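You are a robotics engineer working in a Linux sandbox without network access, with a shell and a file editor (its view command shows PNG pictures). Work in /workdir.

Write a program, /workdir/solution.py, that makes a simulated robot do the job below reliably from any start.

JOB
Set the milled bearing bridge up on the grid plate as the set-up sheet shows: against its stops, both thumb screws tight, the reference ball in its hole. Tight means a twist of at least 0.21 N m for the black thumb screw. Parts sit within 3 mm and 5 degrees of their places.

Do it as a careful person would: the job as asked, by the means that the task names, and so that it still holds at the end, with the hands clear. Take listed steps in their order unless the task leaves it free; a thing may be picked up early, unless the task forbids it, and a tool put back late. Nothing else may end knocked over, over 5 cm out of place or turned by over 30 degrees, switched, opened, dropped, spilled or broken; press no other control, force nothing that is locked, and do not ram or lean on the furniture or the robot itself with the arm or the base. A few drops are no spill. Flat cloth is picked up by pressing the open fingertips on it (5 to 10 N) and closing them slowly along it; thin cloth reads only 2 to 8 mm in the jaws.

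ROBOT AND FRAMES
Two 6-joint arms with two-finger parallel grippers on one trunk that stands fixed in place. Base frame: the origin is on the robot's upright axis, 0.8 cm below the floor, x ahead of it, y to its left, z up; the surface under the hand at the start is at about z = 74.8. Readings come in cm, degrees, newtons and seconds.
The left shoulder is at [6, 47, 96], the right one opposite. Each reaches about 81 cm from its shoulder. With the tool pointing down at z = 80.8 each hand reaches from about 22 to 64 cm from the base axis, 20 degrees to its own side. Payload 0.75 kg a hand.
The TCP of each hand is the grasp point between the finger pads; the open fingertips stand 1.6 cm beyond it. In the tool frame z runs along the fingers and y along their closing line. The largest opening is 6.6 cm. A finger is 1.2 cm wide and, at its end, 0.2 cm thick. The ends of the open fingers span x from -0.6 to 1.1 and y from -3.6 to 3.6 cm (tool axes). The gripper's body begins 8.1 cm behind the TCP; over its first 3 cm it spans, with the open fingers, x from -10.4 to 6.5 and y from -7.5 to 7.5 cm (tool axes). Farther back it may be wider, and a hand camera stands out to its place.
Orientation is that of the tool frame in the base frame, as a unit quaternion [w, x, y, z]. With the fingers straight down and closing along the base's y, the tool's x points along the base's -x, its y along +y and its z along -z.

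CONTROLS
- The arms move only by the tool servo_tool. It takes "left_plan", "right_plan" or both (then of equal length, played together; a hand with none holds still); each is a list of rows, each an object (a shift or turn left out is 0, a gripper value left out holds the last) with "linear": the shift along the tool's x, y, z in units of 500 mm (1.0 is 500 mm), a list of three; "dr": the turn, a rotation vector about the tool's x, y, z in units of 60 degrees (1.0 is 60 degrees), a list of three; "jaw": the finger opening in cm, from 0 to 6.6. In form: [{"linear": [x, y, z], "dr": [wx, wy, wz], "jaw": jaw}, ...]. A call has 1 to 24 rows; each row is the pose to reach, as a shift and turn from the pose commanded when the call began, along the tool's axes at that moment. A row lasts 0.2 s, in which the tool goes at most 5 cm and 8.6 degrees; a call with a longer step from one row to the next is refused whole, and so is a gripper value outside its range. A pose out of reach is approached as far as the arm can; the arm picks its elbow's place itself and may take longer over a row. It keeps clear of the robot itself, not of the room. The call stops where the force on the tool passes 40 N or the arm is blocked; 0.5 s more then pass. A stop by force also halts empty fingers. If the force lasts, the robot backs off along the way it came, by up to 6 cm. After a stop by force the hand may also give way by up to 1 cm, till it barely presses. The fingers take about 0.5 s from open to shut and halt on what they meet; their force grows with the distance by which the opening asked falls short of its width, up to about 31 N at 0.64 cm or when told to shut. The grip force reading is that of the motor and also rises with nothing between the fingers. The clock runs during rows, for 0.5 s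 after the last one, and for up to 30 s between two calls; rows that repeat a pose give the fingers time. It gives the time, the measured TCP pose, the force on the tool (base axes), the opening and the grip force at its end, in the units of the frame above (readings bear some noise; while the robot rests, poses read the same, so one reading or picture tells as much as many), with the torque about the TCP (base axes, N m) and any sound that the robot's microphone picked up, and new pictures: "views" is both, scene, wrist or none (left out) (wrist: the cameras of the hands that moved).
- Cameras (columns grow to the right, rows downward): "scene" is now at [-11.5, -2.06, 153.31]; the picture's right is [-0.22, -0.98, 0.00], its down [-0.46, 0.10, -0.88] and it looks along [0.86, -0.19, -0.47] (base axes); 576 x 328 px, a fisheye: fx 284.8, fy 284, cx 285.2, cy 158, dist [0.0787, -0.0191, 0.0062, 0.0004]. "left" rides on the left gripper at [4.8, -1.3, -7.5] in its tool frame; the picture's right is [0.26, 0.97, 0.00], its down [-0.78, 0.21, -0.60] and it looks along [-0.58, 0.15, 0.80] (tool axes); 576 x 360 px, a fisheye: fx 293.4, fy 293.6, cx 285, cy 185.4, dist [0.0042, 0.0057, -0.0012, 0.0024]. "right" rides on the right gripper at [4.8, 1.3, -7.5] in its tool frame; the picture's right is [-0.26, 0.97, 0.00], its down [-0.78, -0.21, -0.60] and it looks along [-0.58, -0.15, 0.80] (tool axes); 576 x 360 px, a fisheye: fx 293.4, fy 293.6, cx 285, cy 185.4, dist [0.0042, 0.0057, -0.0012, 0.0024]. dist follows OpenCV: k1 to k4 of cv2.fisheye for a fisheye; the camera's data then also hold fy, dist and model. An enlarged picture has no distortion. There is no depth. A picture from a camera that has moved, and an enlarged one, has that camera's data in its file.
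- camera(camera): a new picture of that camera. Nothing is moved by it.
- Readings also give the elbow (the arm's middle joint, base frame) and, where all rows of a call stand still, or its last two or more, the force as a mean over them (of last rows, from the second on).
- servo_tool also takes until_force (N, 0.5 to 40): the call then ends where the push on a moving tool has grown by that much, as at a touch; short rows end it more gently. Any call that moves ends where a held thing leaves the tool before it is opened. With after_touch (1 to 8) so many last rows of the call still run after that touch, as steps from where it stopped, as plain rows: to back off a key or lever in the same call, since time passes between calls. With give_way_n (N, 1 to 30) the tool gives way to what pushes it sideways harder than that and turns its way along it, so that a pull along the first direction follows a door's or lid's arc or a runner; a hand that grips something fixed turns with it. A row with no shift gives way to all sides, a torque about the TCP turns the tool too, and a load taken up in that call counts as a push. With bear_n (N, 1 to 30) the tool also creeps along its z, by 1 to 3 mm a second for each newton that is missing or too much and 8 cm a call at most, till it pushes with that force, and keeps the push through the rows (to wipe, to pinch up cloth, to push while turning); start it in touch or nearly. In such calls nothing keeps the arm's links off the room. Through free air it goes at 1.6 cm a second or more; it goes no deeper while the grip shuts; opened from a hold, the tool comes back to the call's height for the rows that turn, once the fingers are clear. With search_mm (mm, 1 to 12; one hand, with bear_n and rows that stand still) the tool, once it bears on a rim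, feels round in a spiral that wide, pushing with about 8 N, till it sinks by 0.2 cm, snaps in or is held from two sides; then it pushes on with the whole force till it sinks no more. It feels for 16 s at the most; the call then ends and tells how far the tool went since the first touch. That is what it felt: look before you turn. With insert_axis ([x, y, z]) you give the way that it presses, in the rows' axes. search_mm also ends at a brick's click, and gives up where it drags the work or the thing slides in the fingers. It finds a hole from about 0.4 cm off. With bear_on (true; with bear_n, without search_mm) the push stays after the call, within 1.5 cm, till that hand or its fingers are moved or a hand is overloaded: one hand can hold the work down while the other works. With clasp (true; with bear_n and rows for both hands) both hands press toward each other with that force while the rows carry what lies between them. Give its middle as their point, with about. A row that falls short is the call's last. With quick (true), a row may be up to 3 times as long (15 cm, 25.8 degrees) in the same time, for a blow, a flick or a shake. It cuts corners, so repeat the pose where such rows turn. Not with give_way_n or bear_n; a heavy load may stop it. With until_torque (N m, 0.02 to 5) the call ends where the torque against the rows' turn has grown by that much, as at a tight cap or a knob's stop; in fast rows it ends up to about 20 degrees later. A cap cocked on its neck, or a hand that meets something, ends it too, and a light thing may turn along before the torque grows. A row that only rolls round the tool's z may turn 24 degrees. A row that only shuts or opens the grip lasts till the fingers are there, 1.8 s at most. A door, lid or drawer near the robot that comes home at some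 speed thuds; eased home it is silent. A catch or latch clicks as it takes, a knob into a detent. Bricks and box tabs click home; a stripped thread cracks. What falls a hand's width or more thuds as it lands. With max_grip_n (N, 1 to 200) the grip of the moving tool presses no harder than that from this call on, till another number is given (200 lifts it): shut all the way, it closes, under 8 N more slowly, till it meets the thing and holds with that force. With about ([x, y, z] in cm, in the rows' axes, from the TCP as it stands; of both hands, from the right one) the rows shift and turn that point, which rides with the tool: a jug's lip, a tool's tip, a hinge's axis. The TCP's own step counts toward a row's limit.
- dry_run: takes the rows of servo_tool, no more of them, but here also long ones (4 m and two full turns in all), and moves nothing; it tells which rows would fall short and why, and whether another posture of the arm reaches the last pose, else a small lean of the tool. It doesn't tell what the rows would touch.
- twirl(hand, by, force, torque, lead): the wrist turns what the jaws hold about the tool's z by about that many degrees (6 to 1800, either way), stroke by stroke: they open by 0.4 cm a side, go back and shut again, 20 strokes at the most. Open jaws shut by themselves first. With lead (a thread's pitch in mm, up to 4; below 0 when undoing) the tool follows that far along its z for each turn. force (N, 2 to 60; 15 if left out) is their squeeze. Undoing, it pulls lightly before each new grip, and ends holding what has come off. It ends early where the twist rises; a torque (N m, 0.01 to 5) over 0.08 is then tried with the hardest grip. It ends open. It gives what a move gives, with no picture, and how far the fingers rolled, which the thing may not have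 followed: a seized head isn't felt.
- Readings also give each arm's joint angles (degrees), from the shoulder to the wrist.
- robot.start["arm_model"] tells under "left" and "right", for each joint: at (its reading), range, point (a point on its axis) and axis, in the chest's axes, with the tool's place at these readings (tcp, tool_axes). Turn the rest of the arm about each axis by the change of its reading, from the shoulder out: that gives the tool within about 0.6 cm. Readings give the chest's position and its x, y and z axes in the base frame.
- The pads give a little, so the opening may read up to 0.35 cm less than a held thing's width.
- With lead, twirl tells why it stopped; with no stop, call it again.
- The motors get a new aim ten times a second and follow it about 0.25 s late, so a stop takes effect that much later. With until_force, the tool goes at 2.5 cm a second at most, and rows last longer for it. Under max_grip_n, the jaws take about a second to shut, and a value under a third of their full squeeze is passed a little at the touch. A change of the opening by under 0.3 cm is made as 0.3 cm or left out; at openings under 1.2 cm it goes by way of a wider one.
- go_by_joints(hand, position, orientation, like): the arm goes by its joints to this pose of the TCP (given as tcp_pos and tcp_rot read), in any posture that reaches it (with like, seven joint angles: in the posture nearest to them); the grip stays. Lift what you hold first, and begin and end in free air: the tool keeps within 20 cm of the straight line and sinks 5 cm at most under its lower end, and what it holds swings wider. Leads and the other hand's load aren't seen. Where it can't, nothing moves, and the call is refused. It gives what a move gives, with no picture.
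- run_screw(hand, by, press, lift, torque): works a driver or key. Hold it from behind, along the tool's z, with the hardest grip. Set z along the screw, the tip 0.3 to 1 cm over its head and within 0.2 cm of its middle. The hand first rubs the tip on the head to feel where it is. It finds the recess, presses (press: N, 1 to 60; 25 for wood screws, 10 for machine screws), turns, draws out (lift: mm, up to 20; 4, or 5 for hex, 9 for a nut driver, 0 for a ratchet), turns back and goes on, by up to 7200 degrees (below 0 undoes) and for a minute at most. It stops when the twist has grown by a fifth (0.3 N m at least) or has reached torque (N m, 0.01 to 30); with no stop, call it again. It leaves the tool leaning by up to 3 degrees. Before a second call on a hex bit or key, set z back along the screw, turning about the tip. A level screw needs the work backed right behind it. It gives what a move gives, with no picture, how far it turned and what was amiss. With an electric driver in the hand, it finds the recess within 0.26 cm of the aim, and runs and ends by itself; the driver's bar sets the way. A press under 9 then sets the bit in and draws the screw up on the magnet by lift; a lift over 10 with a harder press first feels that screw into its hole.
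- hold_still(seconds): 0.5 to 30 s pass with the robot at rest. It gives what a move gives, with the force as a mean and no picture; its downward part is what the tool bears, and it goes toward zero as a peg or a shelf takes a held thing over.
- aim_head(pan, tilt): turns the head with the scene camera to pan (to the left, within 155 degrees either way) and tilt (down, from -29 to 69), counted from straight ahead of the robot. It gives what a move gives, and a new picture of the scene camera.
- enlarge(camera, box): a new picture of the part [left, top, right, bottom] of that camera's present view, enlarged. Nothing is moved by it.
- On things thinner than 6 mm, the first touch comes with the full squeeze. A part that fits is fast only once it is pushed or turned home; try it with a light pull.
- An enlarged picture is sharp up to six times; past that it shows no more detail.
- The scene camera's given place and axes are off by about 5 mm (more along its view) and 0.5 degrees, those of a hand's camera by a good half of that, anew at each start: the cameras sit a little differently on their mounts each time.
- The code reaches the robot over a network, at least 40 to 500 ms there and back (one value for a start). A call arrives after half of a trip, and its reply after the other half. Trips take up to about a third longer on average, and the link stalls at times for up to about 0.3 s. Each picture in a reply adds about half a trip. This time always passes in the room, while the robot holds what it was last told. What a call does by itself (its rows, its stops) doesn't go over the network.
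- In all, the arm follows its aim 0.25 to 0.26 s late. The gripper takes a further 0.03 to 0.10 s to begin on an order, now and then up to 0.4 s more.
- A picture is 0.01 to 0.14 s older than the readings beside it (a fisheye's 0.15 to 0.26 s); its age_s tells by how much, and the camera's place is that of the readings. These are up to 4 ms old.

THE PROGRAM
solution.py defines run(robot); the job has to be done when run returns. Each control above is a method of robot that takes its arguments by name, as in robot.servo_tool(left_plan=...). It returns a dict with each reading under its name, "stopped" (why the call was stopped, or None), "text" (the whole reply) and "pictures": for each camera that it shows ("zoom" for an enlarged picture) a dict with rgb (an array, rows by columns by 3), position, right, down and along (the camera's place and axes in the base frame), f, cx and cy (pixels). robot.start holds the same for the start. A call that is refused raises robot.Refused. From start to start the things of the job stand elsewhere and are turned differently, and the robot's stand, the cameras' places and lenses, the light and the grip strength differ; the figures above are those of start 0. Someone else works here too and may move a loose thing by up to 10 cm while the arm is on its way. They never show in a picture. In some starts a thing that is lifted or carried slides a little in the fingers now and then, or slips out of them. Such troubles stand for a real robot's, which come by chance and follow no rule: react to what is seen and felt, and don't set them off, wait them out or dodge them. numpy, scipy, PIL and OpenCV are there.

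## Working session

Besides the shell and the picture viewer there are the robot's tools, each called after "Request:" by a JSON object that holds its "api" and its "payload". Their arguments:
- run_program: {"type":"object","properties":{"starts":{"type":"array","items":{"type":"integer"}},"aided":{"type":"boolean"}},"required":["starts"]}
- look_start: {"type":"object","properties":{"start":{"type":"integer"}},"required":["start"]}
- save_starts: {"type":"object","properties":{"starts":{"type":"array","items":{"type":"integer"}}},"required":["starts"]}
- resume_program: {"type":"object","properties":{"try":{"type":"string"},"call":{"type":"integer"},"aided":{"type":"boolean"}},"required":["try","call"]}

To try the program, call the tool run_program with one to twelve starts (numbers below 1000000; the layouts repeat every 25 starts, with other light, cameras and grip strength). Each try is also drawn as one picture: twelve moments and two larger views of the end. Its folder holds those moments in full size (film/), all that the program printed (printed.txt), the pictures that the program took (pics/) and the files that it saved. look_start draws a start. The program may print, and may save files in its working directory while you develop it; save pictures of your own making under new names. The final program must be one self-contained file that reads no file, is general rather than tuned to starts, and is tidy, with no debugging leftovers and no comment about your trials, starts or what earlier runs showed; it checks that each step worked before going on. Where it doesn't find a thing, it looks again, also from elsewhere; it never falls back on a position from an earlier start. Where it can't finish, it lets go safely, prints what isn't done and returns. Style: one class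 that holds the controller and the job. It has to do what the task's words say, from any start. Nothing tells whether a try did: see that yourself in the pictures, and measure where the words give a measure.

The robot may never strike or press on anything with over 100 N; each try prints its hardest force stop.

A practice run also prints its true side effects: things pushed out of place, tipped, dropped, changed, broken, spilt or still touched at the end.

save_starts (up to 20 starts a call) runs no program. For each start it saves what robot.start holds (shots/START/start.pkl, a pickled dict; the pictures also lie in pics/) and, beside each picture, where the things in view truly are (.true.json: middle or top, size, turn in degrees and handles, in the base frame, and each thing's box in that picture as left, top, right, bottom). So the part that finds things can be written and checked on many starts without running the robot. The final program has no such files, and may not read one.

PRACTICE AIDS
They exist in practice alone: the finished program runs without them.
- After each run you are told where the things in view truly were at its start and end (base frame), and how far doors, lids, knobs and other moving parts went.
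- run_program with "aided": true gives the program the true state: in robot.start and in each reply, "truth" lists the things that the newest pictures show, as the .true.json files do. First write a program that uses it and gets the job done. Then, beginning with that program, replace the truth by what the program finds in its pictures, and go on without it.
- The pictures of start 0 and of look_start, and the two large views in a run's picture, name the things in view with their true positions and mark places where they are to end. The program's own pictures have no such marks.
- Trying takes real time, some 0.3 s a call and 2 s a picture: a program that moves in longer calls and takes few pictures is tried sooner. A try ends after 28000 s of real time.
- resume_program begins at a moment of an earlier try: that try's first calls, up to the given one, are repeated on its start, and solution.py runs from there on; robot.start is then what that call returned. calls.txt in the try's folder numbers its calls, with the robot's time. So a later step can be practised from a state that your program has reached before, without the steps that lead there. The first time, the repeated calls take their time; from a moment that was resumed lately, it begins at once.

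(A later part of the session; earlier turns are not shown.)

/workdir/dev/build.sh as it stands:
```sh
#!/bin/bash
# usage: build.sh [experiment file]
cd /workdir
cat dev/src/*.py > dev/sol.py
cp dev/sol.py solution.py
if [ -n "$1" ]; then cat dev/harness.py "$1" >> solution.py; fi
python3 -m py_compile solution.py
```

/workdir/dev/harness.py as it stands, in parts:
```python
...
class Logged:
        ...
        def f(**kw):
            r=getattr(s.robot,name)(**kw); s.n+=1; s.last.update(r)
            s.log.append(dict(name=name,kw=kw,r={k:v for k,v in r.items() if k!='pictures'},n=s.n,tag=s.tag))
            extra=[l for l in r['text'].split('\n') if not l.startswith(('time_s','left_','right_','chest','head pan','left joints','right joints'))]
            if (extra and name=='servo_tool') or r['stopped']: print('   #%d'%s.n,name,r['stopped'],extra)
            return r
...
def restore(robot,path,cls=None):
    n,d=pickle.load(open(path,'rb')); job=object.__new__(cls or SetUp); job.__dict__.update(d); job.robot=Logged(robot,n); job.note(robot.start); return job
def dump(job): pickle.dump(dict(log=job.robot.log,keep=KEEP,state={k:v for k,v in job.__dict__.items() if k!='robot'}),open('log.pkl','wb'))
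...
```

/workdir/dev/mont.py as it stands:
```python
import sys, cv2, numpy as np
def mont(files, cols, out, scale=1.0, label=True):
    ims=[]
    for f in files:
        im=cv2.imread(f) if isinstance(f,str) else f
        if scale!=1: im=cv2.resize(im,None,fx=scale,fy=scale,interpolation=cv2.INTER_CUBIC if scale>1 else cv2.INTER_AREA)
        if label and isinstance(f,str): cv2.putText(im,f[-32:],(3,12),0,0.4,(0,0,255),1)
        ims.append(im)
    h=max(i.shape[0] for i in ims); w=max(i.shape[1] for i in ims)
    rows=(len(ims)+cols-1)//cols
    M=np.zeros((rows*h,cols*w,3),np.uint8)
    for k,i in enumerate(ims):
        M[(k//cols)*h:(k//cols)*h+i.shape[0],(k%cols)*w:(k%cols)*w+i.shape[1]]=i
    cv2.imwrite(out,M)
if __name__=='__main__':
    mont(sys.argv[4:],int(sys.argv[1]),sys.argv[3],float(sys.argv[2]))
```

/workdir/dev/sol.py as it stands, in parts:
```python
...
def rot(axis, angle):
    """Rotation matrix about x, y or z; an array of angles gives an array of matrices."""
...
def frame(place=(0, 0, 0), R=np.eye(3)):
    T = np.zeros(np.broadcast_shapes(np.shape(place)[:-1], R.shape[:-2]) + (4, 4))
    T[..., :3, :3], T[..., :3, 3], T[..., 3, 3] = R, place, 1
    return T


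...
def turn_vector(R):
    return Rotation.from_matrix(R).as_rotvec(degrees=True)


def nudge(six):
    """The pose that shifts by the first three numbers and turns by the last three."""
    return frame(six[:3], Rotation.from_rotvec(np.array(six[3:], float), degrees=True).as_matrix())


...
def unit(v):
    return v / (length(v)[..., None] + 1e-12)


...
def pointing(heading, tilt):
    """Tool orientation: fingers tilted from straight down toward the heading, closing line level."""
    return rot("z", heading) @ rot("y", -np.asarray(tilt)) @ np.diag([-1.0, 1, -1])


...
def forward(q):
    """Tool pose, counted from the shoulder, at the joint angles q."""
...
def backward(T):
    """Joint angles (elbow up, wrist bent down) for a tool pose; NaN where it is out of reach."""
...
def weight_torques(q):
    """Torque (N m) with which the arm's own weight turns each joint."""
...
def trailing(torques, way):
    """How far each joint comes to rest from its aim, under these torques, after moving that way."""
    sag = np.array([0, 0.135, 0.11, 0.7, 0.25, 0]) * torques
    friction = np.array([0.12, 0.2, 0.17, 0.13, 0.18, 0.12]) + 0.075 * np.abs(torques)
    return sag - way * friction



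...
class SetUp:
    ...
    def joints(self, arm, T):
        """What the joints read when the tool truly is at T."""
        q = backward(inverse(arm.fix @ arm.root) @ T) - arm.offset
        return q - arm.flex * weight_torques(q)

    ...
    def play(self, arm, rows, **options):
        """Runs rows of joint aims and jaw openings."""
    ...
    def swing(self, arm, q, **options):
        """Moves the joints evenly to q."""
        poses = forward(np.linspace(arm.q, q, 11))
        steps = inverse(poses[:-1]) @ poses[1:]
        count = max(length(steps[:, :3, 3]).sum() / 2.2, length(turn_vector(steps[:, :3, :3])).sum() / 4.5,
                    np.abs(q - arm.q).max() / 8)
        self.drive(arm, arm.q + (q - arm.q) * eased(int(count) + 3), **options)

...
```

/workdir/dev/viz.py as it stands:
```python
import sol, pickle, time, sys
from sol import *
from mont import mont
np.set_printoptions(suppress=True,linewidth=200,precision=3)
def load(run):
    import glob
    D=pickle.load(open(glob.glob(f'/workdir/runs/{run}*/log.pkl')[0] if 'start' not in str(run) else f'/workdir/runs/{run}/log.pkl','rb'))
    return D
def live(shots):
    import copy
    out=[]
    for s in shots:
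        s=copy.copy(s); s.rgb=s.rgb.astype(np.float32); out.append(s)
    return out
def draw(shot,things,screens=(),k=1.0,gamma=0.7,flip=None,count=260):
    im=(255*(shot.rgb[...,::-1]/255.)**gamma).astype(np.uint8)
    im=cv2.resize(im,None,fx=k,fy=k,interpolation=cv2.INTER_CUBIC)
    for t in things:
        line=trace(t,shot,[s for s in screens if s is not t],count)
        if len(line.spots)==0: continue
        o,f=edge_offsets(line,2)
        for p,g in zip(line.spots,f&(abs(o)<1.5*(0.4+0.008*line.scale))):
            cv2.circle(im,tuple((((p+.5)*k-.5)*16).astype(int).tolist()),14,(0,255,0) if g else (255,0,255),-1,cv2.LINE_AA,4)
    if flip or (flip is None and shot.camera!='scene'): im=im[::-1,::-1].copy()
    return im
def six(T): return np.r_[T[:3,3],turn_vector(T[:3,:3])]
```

View /tmp/m.png

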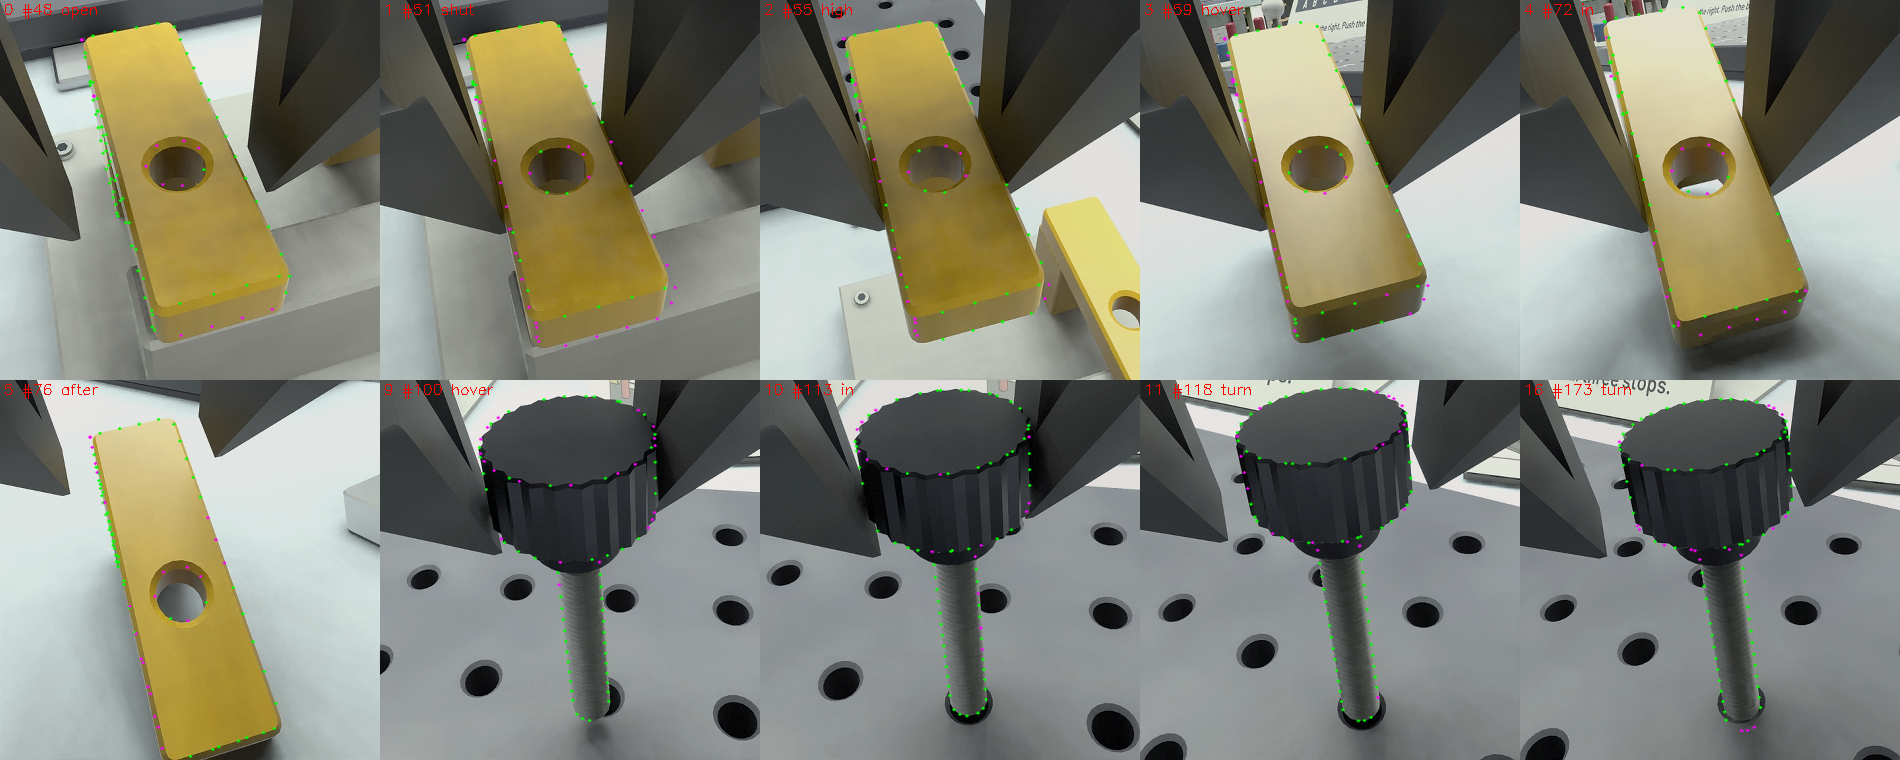

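```bash
cd /workdir && cat > dev/an6.py <<'E'
from viz import *
np.set_printoptions(precision=2)
n,d=pickle.load(open('/workdir/runs/010_start1/cp_cal.pkl','rb'))
rows=[]
for run in ('011','012','014'):
    D=load(run); aim={a.name:forward(a.aim) for a in d['arms']}; q={a.name:a.q for a in d['arms']}; sh={a.name:a.shoulder for a in d['arms']}
    for l in D['log']:
        if l['name']!='servo_tool': continue
        h='left' if 'left_plan' in l['kw'] else 'right'; plan=l['kw'][h+'_plan']
        A=[backward(aim[h]@nudge(np.r_[np.array(p['linear'])*50,np.array(p['dr'])*60])) for p in plan]
        a0=backward(aim[h]); aim[h]=forward(A[-1]); w,*xyz=l['r'][h+'_tcp_rot']
        q1=backward(frame(np.array(l['r'][h+'_tcp_pos'])-sh[h],Rotation.from_quat([*xyz,w]).as_matrix()))
        rows.append((run,l['n'],len(plan),a0,A[-1],q[h],q1)); q[h]=q1
pickle.dump(rows,open('/tmp/rows.pkl','wb'))
for run,n,k,a0,a1,q0,q1 in rows:
    if (run=='011' and (38<=n<=45 or 133<=n<=139 or 113<=n<=119)) or (run=='014' and (101<=n<=107 or 40<=n<=46 or 81<=n<=87)):
        t=weight_torques(q1); e=a1-q1+trailing(t,0); f=trailing(t,0)-trailing(t,1)
        print(run,n,k,' | '.join('%5.2f %5.2f %5.2f'%(a1[j]-a0[j],q1[j]-q0[j],e[j]/f[j]) for j in range(6)))
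E
python3 dev/an6.py
```

```text
011 38 15 -0.11 -0.20 -0.78 |  9.69  9.55  1.25 |  0.51  0.68 -1.86 | -15.49 -16.05  3.09 | -3.95 -3.92 -1.35 | 18.10 18.47 -0.52
011 39 6  0.04  0.02 -0.63 |  1.65  1.88  0.98 | -0.37 -0.76 -0.93 | -1.96 -1.08 -2.56 | -0.36 -0.13 -2.48 |  2.41  1.94  3.35
011 40 3 -0.01 -0.07 -0.14 |  0.04  0.18  0.81 | -0.15 -0.08 -1.10 |  0.97 -0.24  5.21 | -0.04 -0.51 -0.17 | -1.47 -0.08 -8.19
011 41 3 -0.07 -0.05 -0.28 | -1.85 -0.21 -1.21 |  1.25 -0.06  2.15 | -1.19  0.07 -2.91 |  0.33  0.34 -0.24 |  1.36  0.13  2.11
011 42 3 -0.05  0.01 -0.78 |  0.05 -0.15 -0.98 | -0.05  0.24  1.43 |  1.93  1.37  0.69 | -0.34 -0.27 -0.57 | -2.15 -1.91  0.15
011 43 3  0.01 -0.01 -0.65 | -0.14 -0.02 -1.13 | -1.05 -0.19 -0.70 | -1.09 -0.81 -1.10 | -0.02 -0.08 -0.31 |  1.05  0.86  1.67
011 44 3 -0.01  0.01 -0.76 | -0.02 -0.26 -0.84 |  1.18  0.70  0.48 | -0.28 -0.71  1.63 | -0.08 -0.06 -0.38 |  0.38  0.92 -2.77
011 45 3  0.01 -0.03 -0.49 |  1.72  0.21  1.04 | -0.90 -0.12 -1.46 | -0.32 -0.17  0.65 | -0.08 -0.03 -0.62 |  0.27  0.17 -1.92
011 113 6 -0.44 -0.40  0.79 |  1.29  1.56  0.58 |  1.07  0.18  1.59 |  2.33  2.79 -0.24 | -0.62 -0.09 -3.34 | -2.69 -3.18 -0.58
011 114 3  0.42  0.22  2.44 | -1.75 -0.27 -1.12 |  0.00  0.13  1.31 | -0.46 -0.58  0.53 | -0.40 -0.61 -2.26 |  0.52  0.66 -1.80
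011 115 3 -0.01  0.10  1.55 | -0.00 -0.22 -0.87 | -0.94 -0.07 -0.63 |  0.49 -0.20  4.91 |  0.37  0.14 -1.02 | -0.54  0.17 -7.70
011 116 3  0.10  0.08  1.70 |  1.55  0.03  0.87 | -0.08 -0.17 -0.42 | -0.05  1.01 -1.80 | -0.49 -0.16 -2.77 |  0.04 -1.12  1.92
011 117 3  0.08  0.16  1.00 |  0.05 -0.01  0.94 |  1.18  0.80  0.43 | -0.13  0.57 -6.21 | -0.39 -0.77 -0.81 |  0.18 -0.50  7.62
011 118 3 -0.38 -0.03 -1.89 |  0.15  0.11  0.98 | -0.94 -0.19 -1.26 | -0.23 -0.73 -3.05 |  0.59  0.17  1.40 |  0.21  0.85  2.25
011 119 2 -0.08 -0.00 -2.55 | -0.02  0.07  0.87 | -0.23 -0.35 -0.99 | -0.22 -0.75  0.29 |  0.09  0.18  0.92 |  0.19  0.83 -3.09
011 133 7  0.56  0.24  1.24 |  0.86  1.01  0.71 |  0.10  0.58  0.64 |  0.50  2.27 -3.28 | -0.19 -0.41  0.95 | -0.53 -2.59  5.48
011 134 3  0.01  0.11  0.44 |  0.02  0.23  0.50 | -0.61 -0.36  0.14 | -0.99 -1.89  2.63 | -0.33  0.09 -0.99 |  0.64  2.08 -6.55
011 135 3 -0.42 -0.26 -0.89 | -1.89 -0.09 -1.32 | -0.03  0.04  0.01 | -0.23  0.47 -1.96 |  0.16 -0.05 -0.01 |  0.69 -0.48  3.23
011 136 2 -0.04 -0.02 -1.10 | -0.07 -0.27 -1.11 | -0.15 -0.01 -0.25 |  0.49  0.44 -1.67 |  0.47  0.17  1.37 | -0.47 -0.22  1.13
011 137 2 -0.02 -0.03 -1.03 | -0.04 -0.02 -1.14 |  0.05  0.08 -0.31 |  0.21  0.09 -0.93 |  0.20 -0.03  2.44 | -0.35 -0.12 -0.84
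011 138 2 -0.03 -0.03 -1.00 | -0.02  0.03 -1.19 |  0.08 -0.13  0.10 |  0.34  0.22 -0.18 |  0.20  0.73 -0.10 | -0.47 -0.59  0.21
011 139 3  0.49  0.22  1.26 |  0.03  0.00 -1.16 | -0.13 -0.08  0.01 | -0.54 -0.52 -0.28 | -0.44 -0.43 -0.16 |  0.37  0.37  0.26
014 40 6 -0.52 -0.43 -0.01 |  0.86  0.54  1.14 |  0.53  1.37 -0.63 |  0.08  0.15 -0.82 | -1.14 -1.54  1.34 | -0.14 -0.37  0.49
014 41 3  0.44  0.16  2.29 |  0.14  0.14  1.14 | -0.07  0.23 -1.27 |  0.01  0.02 -0.89 |  0.20  0.19  1.42 |  0.16  0.07  1.19
014 42 3  0.11  0.15  1.90 |  0.07  0.68  0.52 | -0.57 -1.66  1.03 |  0.04  0.09 -1.26 |  0.03  0.76 -2.56 |  0.11  0.24  0.09
014 43 3  0.00  0.12  0.93 | -1.77  0.01 -1.30 | -0.12  0.00  0.78 | -0.03 -0.14 -0.53 |  0.26  0.17 -2.08 | -0.06  0.00 -0.48
014 44 3  0.12  0.15  0.63 | -0.28 -0.55 -1.03 |  0.27  0.34  0.64 | -0.35 -0.09 -2.29 | -0.34 -0.70 -0.08 |  0.27  0.06  1.26
014 45 3 -0.44 -0.06 -2.53 | -0.04 -0.30 -0.77 |  0.39  0.65  0.08 |  0.31 -0.12  0.60 | -0.17 -0.15 -0.17 | -0.31 -0.13 -0.24
014 46 3 -0.15 -0.11 -2.81 |  1.74 -0.01  1.02 | -0.08 -0.01 -0.06 |  0.15  0.03  1.39 | -0.16  0.17 -1.95 |  0.16  0.38 -2.08
014 81 5  0.54  0.21  2.15 |  1.10  1.10  1.01 | -0.75 -0.48 -0.51 | -0.77 -0.34  1.54 | -0.89 -0.99  1.15 |  0.47  0.09 -0.99
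014 82 3  0.01  0.04  1.94 | -0.00  0.07  0.93 |  0.59 -0.08  0.93 |  0.03 -0.11  2.47 | -0.01  0.05  0.89 |  0.32 -0.12  2.68
014 83 2  0.04 -0.03  2.52 |  0.07 -0.04  1.05 |  0.01  0.13  0.67 |  0.21 -0.10  4.56 |  0.37 -0.22  3.75 |  0.31  0.23  3.30
014 84 2 -0.03 -0.03  2.53 | -0.04  0.01  1.00 |  0.05 -0.21  1.22 |  0.33  0.70  2.09 |  0.29  0.44  3.05 |  0.10 -0.60  9.18
014 85 2 -0.03  0.02  2.12 |  0.01  0.00  1.00 |  0.12  0.00  1.47 |  0.07 -0.10  3.23 |  0.08  0.01  3.37 |  0.22  0.22  9.18
014 86 2  0.02  0.00  2.26 |  0.00  0.01  0.99 |  0.13  0.00  1.76 | -0.10 -0.01  2.66 |  0.07 -0.01  3.75 |  0.10  0.01  9.94
014 87 2 -0.00  0.00  2.23 |  0.01 -0.02  1.02 |  0.10  0.03  1.91 |  0.04 -0.01  3.03 |  0.12 -0.01  4.36 | -0.04  0.02  9.47
014 101 4 -0.37 -0.10 -1.17 |  1.11  1.14  0.98 | -2.51 -1.97 -0.63 | -0.23 -0.46 -0.37 |  1.17  1.00 -0.48 | -0.77 -0.39 -3.57
014 102 3  0.02 -0.06 -0.48 |  0.01  0.08  0.91 | -0.04 -0.11 -0.49 | -0.22 -0.15 -0.94 | -0.19  0.08 -1.70 | -0.21 -0.36 -2.34
014 103 3 -0.06  0.02 -1.14 |  0.08  0.13  0.86 | -0.13 -0.05 -0.66 |  0.30 -0.09  1.92 | -0.06 -0.32 -0.53 | -0.24 -0.06 -3.78
014 104 3  0.02  0.03 -1.23 | -2.45 -0.41 -1.23 |  0.99  0.26  0.78 |  0.10  0.01  2.61 | -0.08 -0.10 -0.42 | -0.07 -0.39 -1.12
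014 105 3  0.03 -0.04 -0.68 | -0.05 -0.06 -1.22 |  0.38  0.04  1.45 | -0.00  0.17  1.34 | -0.41 -0.02 -2.16 |  0.70  0.39  1.40
014 106 3 -0.04 -0.07 -0.37 |  2.37  0.31  0.88 | -0.07  0.20  0.92 |  0.06  0.14  0.74 |  0.10 -0.30 -0.37 | -0.53 -0.23 -1.11
014 107 3 -0.07 -0.02 -0.83 |  0.03  0.09  0.82 | -1.25 -0.00 -1.54 |  0.28  0.30  0.56 |  0.63  0.09  2.09 | -0.19 -0.30 -0.23
```

```bash
cd /workdir && cat > dev/e4.py <<'E'
def run(robot):
    job=restore(robot,'/workdir/runs/010_start1/cp_cal.pkl'); L,R=job.arms; rng=np.random.default_rng(1); out=[]
    try:
        a=R
        for T in (frame([3,0,12],pointing(125,38)),frame([24,0,10],pointing(180,10))):
            job.swing(a,job.joints(a,T)); c=a.aim.copy()
            def go(A):
                job.play(a,[(x,6.6) for x in A]); out.append((np.array(A),a.q.copy(),job.robot.last['time_s']))
            for j,st in ((0,0.03),(4,0.1),(5,0.2)):
                go([a.aim+np.eye(6)[j]*st*15])
                for k in range(10): go([a.aim+np.eye(6)[j]*st])
            for k in range(40):
                sc=rng.choice([0.1,0.3,1.0]); tgt=a.aim+0.3*sc*(c-a.aim)+rng.normal(size=6)*sc*[.5,1.2,.8,1,1,1]; n=rng.choice([1,2,4])
                go(list(np.linspace(a.aim,tgt,n+1)[1:]))
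    except Exception: print(traceback.format_exc())
    pickle.dump(out,open('steps.pkl','wb'))
E
dev/build.sh dev/e4.py
```

```text
(no output)
```

Request:
{"api": "resume_program", "payload": {"try": "runs/010_start1", "call": 36, "aided": true}}

```text
start 1: the program ran to its end; ended at 285 s after 149 calls; force stops 0; side effects: none; picture: runs/015_start1/film.png
truly, at the start (base frame, cm): blue support middle [49.4, 29.9, 75.6], turned -83.0 degrees; red stop pin middle [49.9, 25.8, 76.6], turned -83.0 degrees; blue support middle [50.5, 21.6, 75.6], turned -83.0 degrees; red stop pin middle [54.2, 30.5, 76.6], turned -83.0 degrees; blue support middle [54.7, 26.4, 75.6], turned -83.0 degrees; red stop pin middle [55.2, 22.2, 76.6], turned -83.0 degrees; reference ball middle [55.7, 18.0, 77.6], turned -83.0 degrees; milled bearing bridge middle [47.7, -35.0, 75.0], turned -89.0 degrees; yellow clamp middle [60.3, -26.6, 76.7], turned -83.0 degrees; yellow clamp middle [65.6, -25.9, 76.7], turned -83.0 degrees; black thumb screw middle [61.7, -37.8, 77.5], turned -83.0 degrees; black thumb screw middle [67.0, -37.2, 77.5], turned -83.0 degrees; set-up sheet middle [76.9, 23.3, 86.6], turned -83.0 degrees
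truly, at the end (base frame, cm): red stop pin middle [49.9, 25.8, 76.6], turned -83.0 degrees; blue support middle [50.5, 21.6, 75.6], turned -83.0 degrees; reference ball middle [55.7, 18.0, 77.6], turned -83.0 degrees; milled bearing bridge middle [47.7, -35.0, 75.0], turned -89.0 degrees; yellow clamp middle [60.3, -26.6, 76.7], turned -83.0 degrees; yellow clamp middle [65.6, -25.9, 76.7], turned -83.0 degrees; black thumb screw middle [61.7, -37.8, 77.5], turned -83.0 degrees; black thumb screw middle [67.0, -37.2, 77.5], turned -83.0 degrees; leaflet middle [84.5, -24.0, 86.6], turned -73.0 degrees
```

```bash
cd /workdir; cat > /tmp/a.py <<'E'
import sys; sys.path.insert(0,'/workdir/dev')
from viz import *
np.set_printoptions(precision=2)
S=pickle.load(open('runs/015_start1/steps.pkl','rb'))
for i in list(range(1,52)):
    A,q,t=S[i]; a0=S[i-1][0][-1]; q0=S[i-1][1]
    tq=weight_torques(q); e=A[-1]-q+trailing(tq,0)
    print(i,len(A),' | '.join('%5.2f %5.2f %5.2f'%(A[-1][j]-a0[j],q[j]-q0[j],e[j]) for j in range(6)))
E
python3 /tmp/a.py
```

```text
1 1  0.03  0.02  0.14 |  0.00 -0.03  0.91 |  0.00  0.11 -0.17 |  0.00 -0.06 -0.02 |  0.00 -0.18 -0.13 |  0.00  0.05 -0.11
2 1  0.03  0.00  0.17 |  0.00  0.00  0.91 |  0.00  0.00 -0.17 |  0.00  0.00 -0.02 |  0.00  0.00 -0.13 |  0.00  0.00 -0.11
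3 1  0.03  0.00  0.20 |  0.00  0.00  0.91 |  0.00  0.00 -0.17 |  0.00  0.00 -0.02 |  0.00  0.00 -0.13 |  0.00  0.00 -0.11
4 1  0.03  0.08  0.16 |  0.00  0.03  0.88 |  0.00 -0.02 -0.15 |  0.00 -0.09  0.07 |  0.00 -0.02 -0.11 |  0.00  0.13 -0.25
5 1  0.03  0.02  0.17 |  0.00 -0.06  0.94 |  0.00  0.10 -0.25 |  0.00  0.24 -0.17 |  0.00 -0.05 -0.06 |  0.00 -0.25 -0.00
6 1  0.03  0.01  0.19 |  0.00 -0.02  0.95 |  0.00  0.03 -0.28 |  0.00 -0.01 -0.16 |  0.00 -0.02 -0.05 |  0.00  0.01 -0.01
7 1  0.03  0.13  0.09 |  0.00  0.08  0.87 |  0.00 -0.21 -0.06 |  0.00 -0.31  0.14 |  0.00  0.26 -0.30 |  0.00  0.34 -0.35
8 1  0.03  0.00  0.12 |  0.00  0.00  0.87 |  0.00  0.00 -0.06 |  0.00  0.00  0.14 |  0.00  0.00 -0.30 |  0.00  0.00 -0.35
9 1  0.03  0.00  0.15 |  0.00  0.00  0.87 |  0.00  0.00 -0.06 |  0.00  0.00  0.14 |  0.00  0.00 -0.30 |  0.00  0.00 -0.35
10 1  0.03  0.04  0.14 |  0.00 -0.06  0.93 |  0.00  0.18 -0.24 |  0.00  0.27 -0.12 |  0.00 -0.24 -0.06 |  0.00 -0.41  0.06
11 1  0.00 -0.06  0.20 |  0.00  0.33  0.60 |  0.00 -0.22 -0.02 |  0.00  0.15 -0.28 |  1.50  1.22  0.22 |  0.00 -0.09  0.16
12 1  0.00 -0.01  0.21 |  0.00 -0.01  0.61 |  0.00  0.03 -0.05 |  0.00  0.01 -0.29 |  0.10 -0.03  0.35 |  0.00 -0.02  0.17
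13 1  0.00  0.00  0.21 |  0.00  0.00  0.61 |  0.00  0.00 -0.05 |  0.00  0.00 -0.29 |  0.10  0.00  0.45 |  0.00  0.00  0.17
14 1  0.00  0.00  0.21 |  0.00  0.00  0.61 |  0.00  0.00 -0.05 |  0.00  0.00 -0.29 |  0.10  0.00  0.55 |  0.00  0.00  0.17
15 1  0.00  0.03  0.18 |  0.00 -0.01  0.61 |  0.00  0.01 -0.06 |  0.00 -0.25 -0.04 |  0.10  0.64  0.00 |  0.00  0.31 -0.13
16 1  0.00  0.13  0.05 |  0.00  0.01  0.61 |  0.00 -0.09  0.02 |  0.00 -0.31  0.27 |  0.10  0.23 -0.13 |  0.00  0.39 -0.52
17 1  0.00 -0.05  0.10 |  0.00 -0.00  0.61 |  0.00  0.03 -0.01 |  0.00  0.32 -0.05 |  0.10 -0.06  0.03 |  0.00 -0.42 -0.10
18 1  0.00  0.00  0.10 |  0.00  0.00  0.61 |  0.00  0.00 -0.01 |  0.00  0.00 -0.05 |  0.10  0.00  0.13 |  0.00  0.00 -0.10
19 1  0.00  0.00  0.10 |  0.00  0.00  0.61 |  0.00  0.00 -0.01 |  0.00  0.00 -0.05 |  0.10  0.00  0.23 |  0.00  0.00 -0.10
20 1  0.00  0.00  0.10 |  0.00  0.00  0.61 |  0.00  0.00 -0.01 |  0.00  0.00 -0.05 |  0.10  0.00  0.33 |  0.00  0.00 -0.10
21 1  0.00  0.01  0.09 |  0.00 -0.02  0.63 |  0.00  0.05 -0.06 |  0.00 -0.09  0.04 |  0.10  0.03  0.40 |  0.00 -0.15  0.05
22 1  0.00 -0.02  0.11 |  0.00  0.00  0.63 |  0.00  0.01 -0.07 |  0.00  0.16 -0.12 |  0.00  0.26  0.14 |  3.00  2.63  0.42
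23 1  0.00  0.02  0.09 |  0.00 -0.01  0.64 |  0.00  0.05 -0.11 |  0.00 -0.26  0.14 |  0.00 -0.16  0.30 |  0.20  0.56  0.06
24 1  0.00  0.00  0.09 |  0.00  0.00  0.64 |  0.00  0.00 -0.11 |  0.00  0.00  0.14 |  0.00  0.00  0.30 |  0.20  0.00  0.26
25 1  0.00 -0.00  0.09 |  0.00 -0.01  0.64 |  0.00 -0.05 -0.06 |  0.00  0.03  0.11 |  0.00  0.47 -0.17 |  0.20  0.69 -0.23
26 1  0.00  0.00  0.09 |  0.00  0.00  0.64 |  0.00  0.00 -0.06 |  0.00  0.00  0.11 |  0.00  0.00 -0.17 |  0.20  0.00 -0.03
27 1  0.00 -0.06  0.15 |  0.00  0.10  0.54 |  0.00 -0.19  0.12 |  0.00  0.55 -0.44 |  0.00 -0.10 -0.07 |  0.20 -0.41  0.58
28 1  0.00  0.00  0.14 |  0.00 -0.05  0.59 |  0.00  0.14 -0.01 |  0.00  0.09 -0.53 |  0.00 -0.24  0.17 |  0.20  0.05  0.73
29 1  0.00  0.06  0.09 |  0.00  0.01  0.58 |  0.00 -0.06  0.04 |  0.00 -0.71  0.18 |  0.00  0.10  0.07 |  0.20  1.05 -0.12
30 1  0.00  0.00  0.09 |  0.00  0.00  0.58 |  0.00  0.00  0.04 |  0.00  0.00  0.18 |  0.00  0.00  0.07 |  0.20  0.00  0.08
31 1  0.00  0.00  0.09 |  0.00  0.00  0.58 |  0.00  0.00  0.04 |  0.00  0.00  0.18 |  0.00  0.00  0.07 |  0.20  0.00  0.28
32 1  0.00 -0.01  0.09 |  0.00 -0.05  0.63 |  0.00  0.04  0.01 |  0.00  0.13  0.05 |  0.00  0.40 -0.33 |  0.20  0.46  0.02
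33 2  0.06  0.01  0.13 |  0.12  0.05  0.70 | -0.31 -0.12 -0.18 |  0.27  0.41 -0.09 | -0.09 -0.31 -0.11 | -0.61 -0.68  0.09
34 2 -0.01  0.00  0.13 |  0.03 -0.01  0.74 |  0.01 -0.01 -0.16 |  0.05 -0.00 -0.04 | -0.15  0.01 -0.27 | -0.15  0.00 -0.06
35 1  0.01 -0.03  0.17 |  0.00 -0.01  0.76 | -0.01  0.06 -0.24 | -0.09 -0.12 -0.01 | -0.09 -0.14 -0.23 | -0.13 -0.12 -0.06
36 1  0.04 -0.01  0.21 |  0.12  0.00  0.87 | -0.21 -0.43 -0.01 | -0.20  0.04 -0.25 | -0.08  0.10 -0.41 | -0.17 -0.45  0.22
37 1 -0.15  0.06  0.01 |  2.46  2.36  0.99 | -0.73 -0.67 -0.08 | -0.39 -0.59 -0.04 |  1.42  1.00 -0.00 | -0.54 -0.38  0.06
38 1 -0.14 -0.01 -0.12 | -0.84  0.03  0.12 |  0.15 -0.25  0.33 |  0.06 -0.31  0.33 | -0.68 -0.10 -0.59 | -0.51  0.14 -0.59
39 1 -0.64 -0.63 -0.14 | -0.68 -0.00 -0.56 |  0.41 -0.10  0.83 |  0.12  0.22  0.23 | -1.35 -1.32 -0.61 | -0.28 -0.44 -0.43
40 4  0.02  0.03 -0.15 | -0.13  0.04 -0.74 |  0.08  0.27  0.64 | -0.05 -0.20  0.39 |  0.04 -0.29 -0.28 | -0.19  0.15 -0.76
41 4  0.01 -0.04 -0.10 | -1.82 -1.54 -1.03 | -0.07  0.18  0.40 |  0.12  0.76 -0.26 | -0.18 -0.30 -0.16 | -1.71 -2.59  0.11
42 4  0.03  0.01 -0.08 | -0.10 -0.13 -1.00 |  0.12  0.08  0.44 |  0.24 -0.11  0.09 | -0.61 -0.39 -0.38 |  0.01 -0.08  0.20
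43 2 -0.01 -0.00 -0.09 | -0.07 -0.11 -0.96 |  0.08 -0.14  0.65 |  0.02 -0.12  0.24 |  0.07  0.13 -0.44 | -0.06  0.20 -0.05
44 4 -0.05 -0.02 -0.12 | -0.26 -0.20 -1.02 |  0.77  0.88  0.54 |  0.14  0.77 -0.39 | -1.87 -2.03 -0.27 | -1.40 -1.61  0.16
45 1  0.04 -0.02 -0.06 | -0.04  0.00 -1.06 | -0.01 -0.01  0.54 |  0.04  0.02 -0.37 |  0.08  0.00 -0.20 |  0.11 -0.03  0.29
46 2 -0.01  0.02 -0.10 |  0.02 -0.13 -0.92 |  0.23  0.31  0.45 | -0.71 -1.25  0.17 |  0.05 -0.10 -0.05 |  0.06  0.47 -0.12
47 4  0.02 -0.07 -0.00 | -0.04  0.15 -1.10 |  0.05 -0.16  0.66 | -0.00  0.24 -0.07 |  0.10  0.24 -0.19 |  0.14 -0.34  0.36
48 2 -0.43 -0.47  0.04 | -1.44 -1.64 -0.92 |  1.24  1.52  0.38 | -0.00  0.45 -0.52 | -0.43 -0.32 -0.30 |  0.27  0.21  0.42
49 4  0.56  0.46  0.14 |  0.85  0.02 -0.10 | -0.53 -0.01 -0.14 | -0.60 -0.91 -0.22 |  0.86  0.22  0.34 | -0.99 -0.72  0.15
50 2  0.07  0.02  0.19 | -0.13 -0.03 -0.20 | -0.24 -0.47  0.09 |  0.09 -0.11 -0.02 |  0.27  0.97 -0.36 | -0.07  0.17 -0.08
51 1  0.02  0.00  0.22 | -0.04 -0.00 -0.24 | -0.07 -0.08  0.10 | -0.01 -0.01 -0.02 |  0.06  0.08 -0.38 | -0.00  0.01 -0.09
```

```bash
cd /workdir && cat > /tmp/a.py <<'E'
import sys; sys.path.insert(0,'/workdir/dev')
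from viz import *
np.set_printoptions(precision=3)
S=pickle.load(open('runs/015_start1/steps.pkl','rb'))
n,d=pickle.load(open('/workdir/runs/010_start1/cp_cal.pkl','rb')); sh=d['arms'][1].shoulder; print(sh)
def orth(R,a,b,dec=2):
    u=unit(R[:,a].round(dec)); v=R[:,b].round(dec); v=unit(v-u*(u@v)); M=np.zeros((3,3)); M[:,a]=u; M[:,b]=v; c=3-a-b; M[:,c]=np.cross(M[:,(c+1)%3],M[:,(c+2)%3]); return M
H={'none':lambda R:R,'quat2':lambda R:Rotation.from_quat(Rotation.from_matrix(R).as_quat().round(2)).as_matrix(),
 'rv2':lambda R:Rotation.from_rotvec(Rotation.from_matrix(R).as_rotvec().round(2)).as_matrix(),
 'zy':lambda R:orth(R,2,1),'zx':lambda R:orth(R,2,0),'xy':lambda R:orth(R,0,1),'yz':lambda R:orth(R,1,2),
 'eul':lambda R:Rotation.from_euler('xyz',Rotation.from_matrix(R).as_euler('xyz').round(2)).as_matrix()}
for name,f in H.items():
  for dec in (1,5):
    err=[];same=[]
    last=None
    for i in range(1,len(S)):
        A,q,t=S[i]; T=frame(sh)@forward(A[-1]); a=backward(frame(T[:3,3].round(dec)-sh,f(T[:3,:3])))
        q0=S[i-1][1]; tq=weight_torques(q)
        err.append(np.clip(q0,a+trailing(tq,1),a+trailing(tq,-1))-q)
        if last is not None: same.append((abs(a-last).max()<1e-6,abs(q-q0).max()<1e-6))
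        last=a
    same=np.array(same)
    print(name,dec,np.std(err,0),same.sum(0),same.all(1).sum())
for i in range(0,33):
    A,q,t=S[i]; T=frame(sh)@forward(A[-1]); print(i,T[:3,3],T[:3,2],T[:3,1],T[:3,0],'same' if abs(q-S[i-1][1]).max()<1e-6 else (forward(q)[:3,3]+sh))
E
python3 /tmp/a.py
```

```text
[  5.98 -47.    96.  ]
none 1 [0.072 0.098 0.237 0.164 0.216 0.196] [ 0 31] 0
none 5 [0.067 0.086 0.216 0.163 0.2   0.198] [ 0 31] 0
quat2 1 [0.132 0.235 0.508 0.511 0.646 0.549] [42 31] 16
quat2 5 [0.131 0.219 0.469 0.514 0.628 0.557] [14 31] 6
rv2 1 [0.085 0.124 0.316 0.241 0.354 0.285] [29 31] 13
rv2 5 [0.081 0.108 0.291 0.237 0.34  0.283] [ 7 31] 3
zy 1 [0.076 0.123 0.28  0.267 0.324 0.271] [36 31] 15
zy 5 [0.071 0.112 0.259 0.263 0.308 0.269] [13 31] 6
zx 1 [0.076 0.123 0.28  0.267 0.324 0.273] [34 31] 15
zx 5 [0.071 0.112 0.259 0.263 0.308 0.27 ] [11 31] 5
xy 1 [0.076 0.128 0.296 0.255 0.348 0.285] [27 31] 11
xy 5 [0.074 0.114 0.272 0.256 0.332 0.291] [ 8 31] 3
yz 1 [0.081 0.125 0.285 0.264 0.314 0.316] [36 31] 15
yz 5 [0.078 0.113 0.267 0.266 0.299 0.317] [13 31] 6
eul 1 [0.092 0.099 0.247 0.374 0.296 0.417] [32 31] 15
eul 5 [0.09  0.09  0.24  0.371 0.286 0.415] [10 31] 4
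0 [56.991 -4.833 88.321] [ 0.473  0.42  -0.775] [-0.722  0.689 -0.068] [-0.505 -0.591 -0.629] [56.72 -5.23 87.23]
1 [56.969 -4.807 88.321] [ 0.473  0.42  -0.775] [-0.722  0.688 -0.068] [-0.505 -0.592 -0.629] [56.72 -5.22 87.23]
2 [56.947 -4.78  88.321] [ 0.472  0.42  -0.775] [-0.723  0.688 -0.068] [-0.505 -0.592 -0.629] same
3 [56.924 -4.753 88.321] [ 0.472  0.42  -0.775] [-0.723  0.688 -0.068] [-0.504 -0.592 -0.629] same
4 [56.902 -4.727 88.321] [ 0.472  0.421 -0.775] [-0.723  0.687 -0.068] [-0.504 -0.592 -0.629] [56.68 -5.16 87.21]
5 [56.88  -4.7   88.321] [ 0.472  0.421 -0.775] [-0.724  0.687 -0.068] [-0.504 -0.593 -0.629] [56.62 -5.12 87.22]
6 [56.858 -4.673 88.321] [ 0.472  0.421 -0.775] [-0.724  0.686 -0.068] [-0.503 -0.593 -0.629] [56.61 -5.12 87.22]
7 [56.836 -4.647 88.321] [ 0.471  0.421 -0.775] [-0.724  0.686 -0.068] [-0.503 -0.593 -0.629] [56.56 -5.04 87.22]
8 [56.814 -4.62  88.321] [ 0.471  0.422 -0.775] [-0.725  0.686 -0.068] [-0.503 -0.593 -0.629] same
9 [56.792 -4.593 88.321] [ 0.471  0.422 -0.775] [-0.725  0.685 -0.068] [-0.502 -0.594 -0.629] same
10 [56.769 -4.567 88.321] [ 0.471  0.422 -0.775] [-0.726  0.685 -0.068] [-0.502 -0.594 -0.629] [56.5  -4.97 87.22]
11 [56.438 -4.809 87.997] [ 0.454  0.41  -0.791] [-0.728  0.683 -0.064] [-0.514 -0.605 -0.608] [56.29 -5.17 86.74]
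12 [56.416 -4.826 87.975] [ 0.453  0.409 -0.792] [-0.728  0.683 -0.064] [-0.515 -0.605 -0.607] [56.29 -5.18 86.73]
13 [56.394 -4.842 87.954] [ 0.452  0.408 -0.793] [-0.728  0.683 -0.063] [-0.516 -0.606 -0.606] same
14 [56.372 -4.858 87.933] [ 0.451  0.408 -0.794] [-0.728  0.682 -0.063] [-0.516 -0.607 -0.604] same
15 [56.349 -4.875 87.912] [ 0.45   0.407 -0.795] [-0.728  0.682 -0.063] [-0.517 -0.607 -0.603] [56.15 -5.3  86.6 ]
16 [56.327 -4.891 87.891] [ 0.448  0.406 -0.796] [-0.728  0.682 -0.063] [-0.518 -0.608 -0.602] [56.07 -5.25 86.6 ]
17 [56.304 -4.908 87.87 ] [ 0.447  0.405 -0.797] [-0.729  0.682 -0.062] [-0.519 -0.609 -0.6  ] [56.07 -5.24 86.6 ]
18 [56.282 -4.924 87.849] [ 0.446  0.404 -0.798] [-0.729  0.682 -0.062] [-0.519 -0.61  -0.599] same
19 [56.259 -4.941 87.828] [ 0.445  0.403 -0.799] [-0.729  0.682 -0.062] [-0.52  -0.61  -0.598] same
20 [56.237 -4.958 87.807] [ 0.444  0.403 -0.801] [-0.729  0.682 -0.062] [-0.521 -0.611 -0.596] same
21 [56.214 -4.974 87.787] [ 0.443  0.402 -0.802] [-0.729  0.682 -0.061] [-0.522 -0.612 -0.595] [56.05 -5.26 86.58]
22 [56.214 -4.974 87.787] [ 0.443  0.402 -0.802] [-0.701  0.713 -0.03 ] [-0.559 -0.575 -0.597] [55.98 -5.3  86.52]
23 [56.214 -4.974 87.787] [ 0.443  0.402 -0.802] [-0.699  0.715 -0.028] [-0.562 -0.573 -0.597] [56.02 -5.31 86.53]
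24 [56.214 -4.974 87.787] [ 0.443  0.402 -0.802] [-0.697  0.717 -0.026] [-0.564 -0.57  -0.597] same
25 [56.214 -4.974 87.787] [ 0.443  0.402 -0.802] [-0.695  0.719 -0.024] [-0.566 -0.568 -0.597] [55.93 -5.37 86.48]
26 [56.214 -4.974 87.787] [ 0.443  0.402 -0.802] [-0.693  0.721 -0.022] [-0.569 -0.565 -0.598] same
27 [56.214 -4.974 87.787] [ 0.443  0.402 -0.802] [-0.691  0.723 -0.02 ] [-0.571 -0.563 -0.598] [55.98 -5.27 86.52]
28 [56.214 -4.974 87.787] [ 0.443  0.402 -0.802] [-0.689  0.725 -0.018] [-0.574 -0.56  -0.598] [55.98 -5.25 86.53]
29 [56.214 -4.974 87.787] [ 0.443  0.402 -0.802] [-0.687  0.727 -0.015] [-0.576 -0.558 -0.598] [56.02 -5.31 86.53]
30 [56.214 -4.974 87.787] [ 0.443  0.402 -0.802] [-0.685  0.728 -0.013] [-0.579 -0.555 -0.598] same
31 [56.214 -4.974 87.787] [ 0.443  0.402 -0.802] [-0.683  0.73  -0.011] [-0.581 -0.552 -0.598] same
32 [56.214 -4.974 87.787] [ 0.443  0.402 -0.802] [-0.681  0.732 -0.009] [-0.583 -0.55  -0.598] [55.91 -5.37 86.48]
```

```bash
cd /workdir && cat > /tmp/a.py <<'E'
import sys; sys.path.insert(0,'/workdir/dev')
from viz import *
np.set_printoptions(precision=3)
S=pickle.load(open('runs/015_start1/steps.pkl','rb'))
A=np.array([s[0][-1] for s in S]); Q=np.array([s[1] for s in S]); T=forward(A); R0=T[:,:3,:3]
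def orth(R,a,b,st):
    u=unit(np.round(R[:,:,a]/st)); v=np.round(R[:,:,b]/st); v=unit(v-u*(u*v).sum(1,keepdims=True)); M=np.zeros(R.shape); M[:,:,a]=u; M[:,:,b]=v; c=3-a-b; M[:,:,c]=np.cross(M[:,:,(c+1)%3],M[:,:,(c+2)%3]); return M
rd=lambda x,s: np.round(x/s)*s
H={'none':lambda R:R}
for st in (0.01,0.005):
    H['quat%g'%st]=lambda R,st=st:Rotation.from_quat(rd(Rotation.from_matrix(R).as_quat(),st)).as_matrix()
for st in (0.01,np.radians(1),np.radians(.5)):
    H['rv%g'%st]=lambda R,st=st:Rotation.from_rotvec(rd(Rotation.from_matrix(R).as_rotvec(),st)).as_matrix()
    for e in ('xyz','ZYZ','XYZ'): H[e+'%g'%st]=lambda R,st=st,e=e:Rotation.from_euler(e,rd(Rotation.from_matrix(R).as_euler(e),st)).as_matrix()
for a,b in ((2,1),(2,0),(0,1),(1,2),(0,2)): H['m%d%d'%(a,b)]=lambda R,a=a,b=b:orth(R,a,b,0.01)
tq=weight_torques(Q)
for name,f in H.items():
    res=[]
    for yaw in np.arange(-180,180,0.05) if name!='none' else [0]:
        Z=rot('z',yaw); a=backward(frame(T[:,:3,3],Z.T@f(Z@R0)))
        e=np.clip(Q[:-1],(a+trailing(tq,1))[1:],(a+trailing(tq,-1))[1:])-Q[1:]
        res.append((np.std(e[:,3:],0).mean(),yaw))
    res.sort(); print(name,np.array(res[:5]).ravel())
P=forward(Q)
for i in list(range(22,33))+list(range(95,106)): print(i,turn_vector(P[i,:3,:3]@P[i-1,:3,:3].T),P[i,:3,3]-P[i-1,:3,3])
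E
python3 /tmp/a.py
```

```text
none [0.187 0.   ]
quat0.01 [  0.445 165.3     0.445 -14.7     0.446 161.5     0.446 -18.5     0.447 161.45 ]
quat0.005 [  0.255 148.05    0.255 -31.95    0.262 103.9     0.262 -76.1     0.264  36.2  ]
rv0.01 [   0.231 -115.05     0.231 -157.05     0.232    6.75     0.232  157.5      0.233 -133.5  ]
xyz0.01 [  0.289 -73.9     0.289 -95.1     0.289 -60.15    0.289 -81.35    0.289 -67.6  ]
ZYZ0.01 [  0.247 140.8     0.248 -92.      0.248 -35.85    0.248  20.3     0.248 176.9  ]
XYZ0.01 [   0.242 -167.65     0.243  -42.1      0.244  136.       0.246  137.85     0.246 -167.7  ]
rv0.0174533 [   0.316  -19.75     0.322  -19.65     0.325  -19.7      0.33  -116.7      0.334  -80.2  ]
xyz0.0174533 [   0.505 -179.6      0.505 -178.6      0.505 -177.6      0.505 -176.6      0.505 -175.6  ]
ZYZ0.0174533 [   0.356 -179.2      0.356 -178.2      0.356 -177.2      0.356 -176.2      0.356 -175.2  ]
XYZ0.0174533 [  0.341 149.9     0.341 -30.1     0.342 149.95    0.342 -30.05    0.35  149.85 ]
rv0.00872665 [   0.215  -48.       0.216  -35.95     0.219  -86.65     0.22  -104.95     0.22  -103.65 ]
xyz0.00872665 [  0.272 179.55    0.272 179.05    0.272 178.55    0.272 178.05    0.272 177.55 ]
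ZYZ0.00872665 [  0.243 179.75    0.243 179.25    0.243 178.75    0.243 178.25    0.243 177.75 ]
XYZ0.00872665 [  0.224 136.4     0.224 -43.6     0.225 137.      0.225 -43.      0.227 137.05 ]
m21 [   0.262  147.35     0.262   57.35     0.262  -32.65     0.262 -122.65     0.263  102.25 ]
m20 [   0.261  115.7      0.261   25.7      0.261  -64.3      0.261 -154.3      0.261  147.35 ]
m01 [   0.257  132.2      0.257   42.2      0.257  -47.8      0.257 -137.8      0.258  166.15 ]
m12 [   0.254  127.       0.254   37.       0.254  -53.       0.254 -143.       0.256  120.55 ]
m02 [   0.268   95.65     0.268    5.65     0.268  -84.35     0.268 -174.35     0.268   95.6  ]
22 [ 1.078  1.338 -2.205] [-0.07 -0.04 -0.06]
23 [ 0.129 -0.033 -0.356] [ 0.04 -0.01  0.01]
24 [0. 0. 0.] [0. 0. 0.]
25 [ 0.063  0.603 -0.55 ] [-0.09 -0.06 -0.05]
26 [0. 0. 0.] [0. 0. 0.]
27 [0.345 0.022 0.085] [0.05 0.1  0.04]
28 [ 0.175 -0.048 -0.081] [0.   0.02 0.01]
29 [-0.096  0.032 -0.552] [ 0.04 -0.06  0.  ]
30 [0. 0. 0.] [0. 0. 0.]
31 [0. 0. 0.] [0. 0. 0.]
32 [ 0.046  0.56  -0.406] [-0.11 -0.06 -0.05]
95 [-0.188  0.549 -2.491] [-0.01  0.01  0.13]
96 [-0.023  0.044 -0.731] [ 0. -0. -0.]
97 [0. 0. 0.] [0. 0. 0.]
98 [0. 0. 0.] [0. 0. 0.]
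99 [-0.012  0.031 -0.484] [0. 0. 0.]
100 [0. 0. 0.] [0. 0. 0.]
101 [-0.094  0.096 -0.316] [ 0.  0. -0.]
102 [-0.004  0.01  -0.161] [ 0. -0. -0.]
103 [0. 0. 0.] [0. 0. 0.]
104 [-0.015  0.023 -0.408] [ 0. -0. -0.]
105 [0. 0. 0.] [0. 0. 0.]
```

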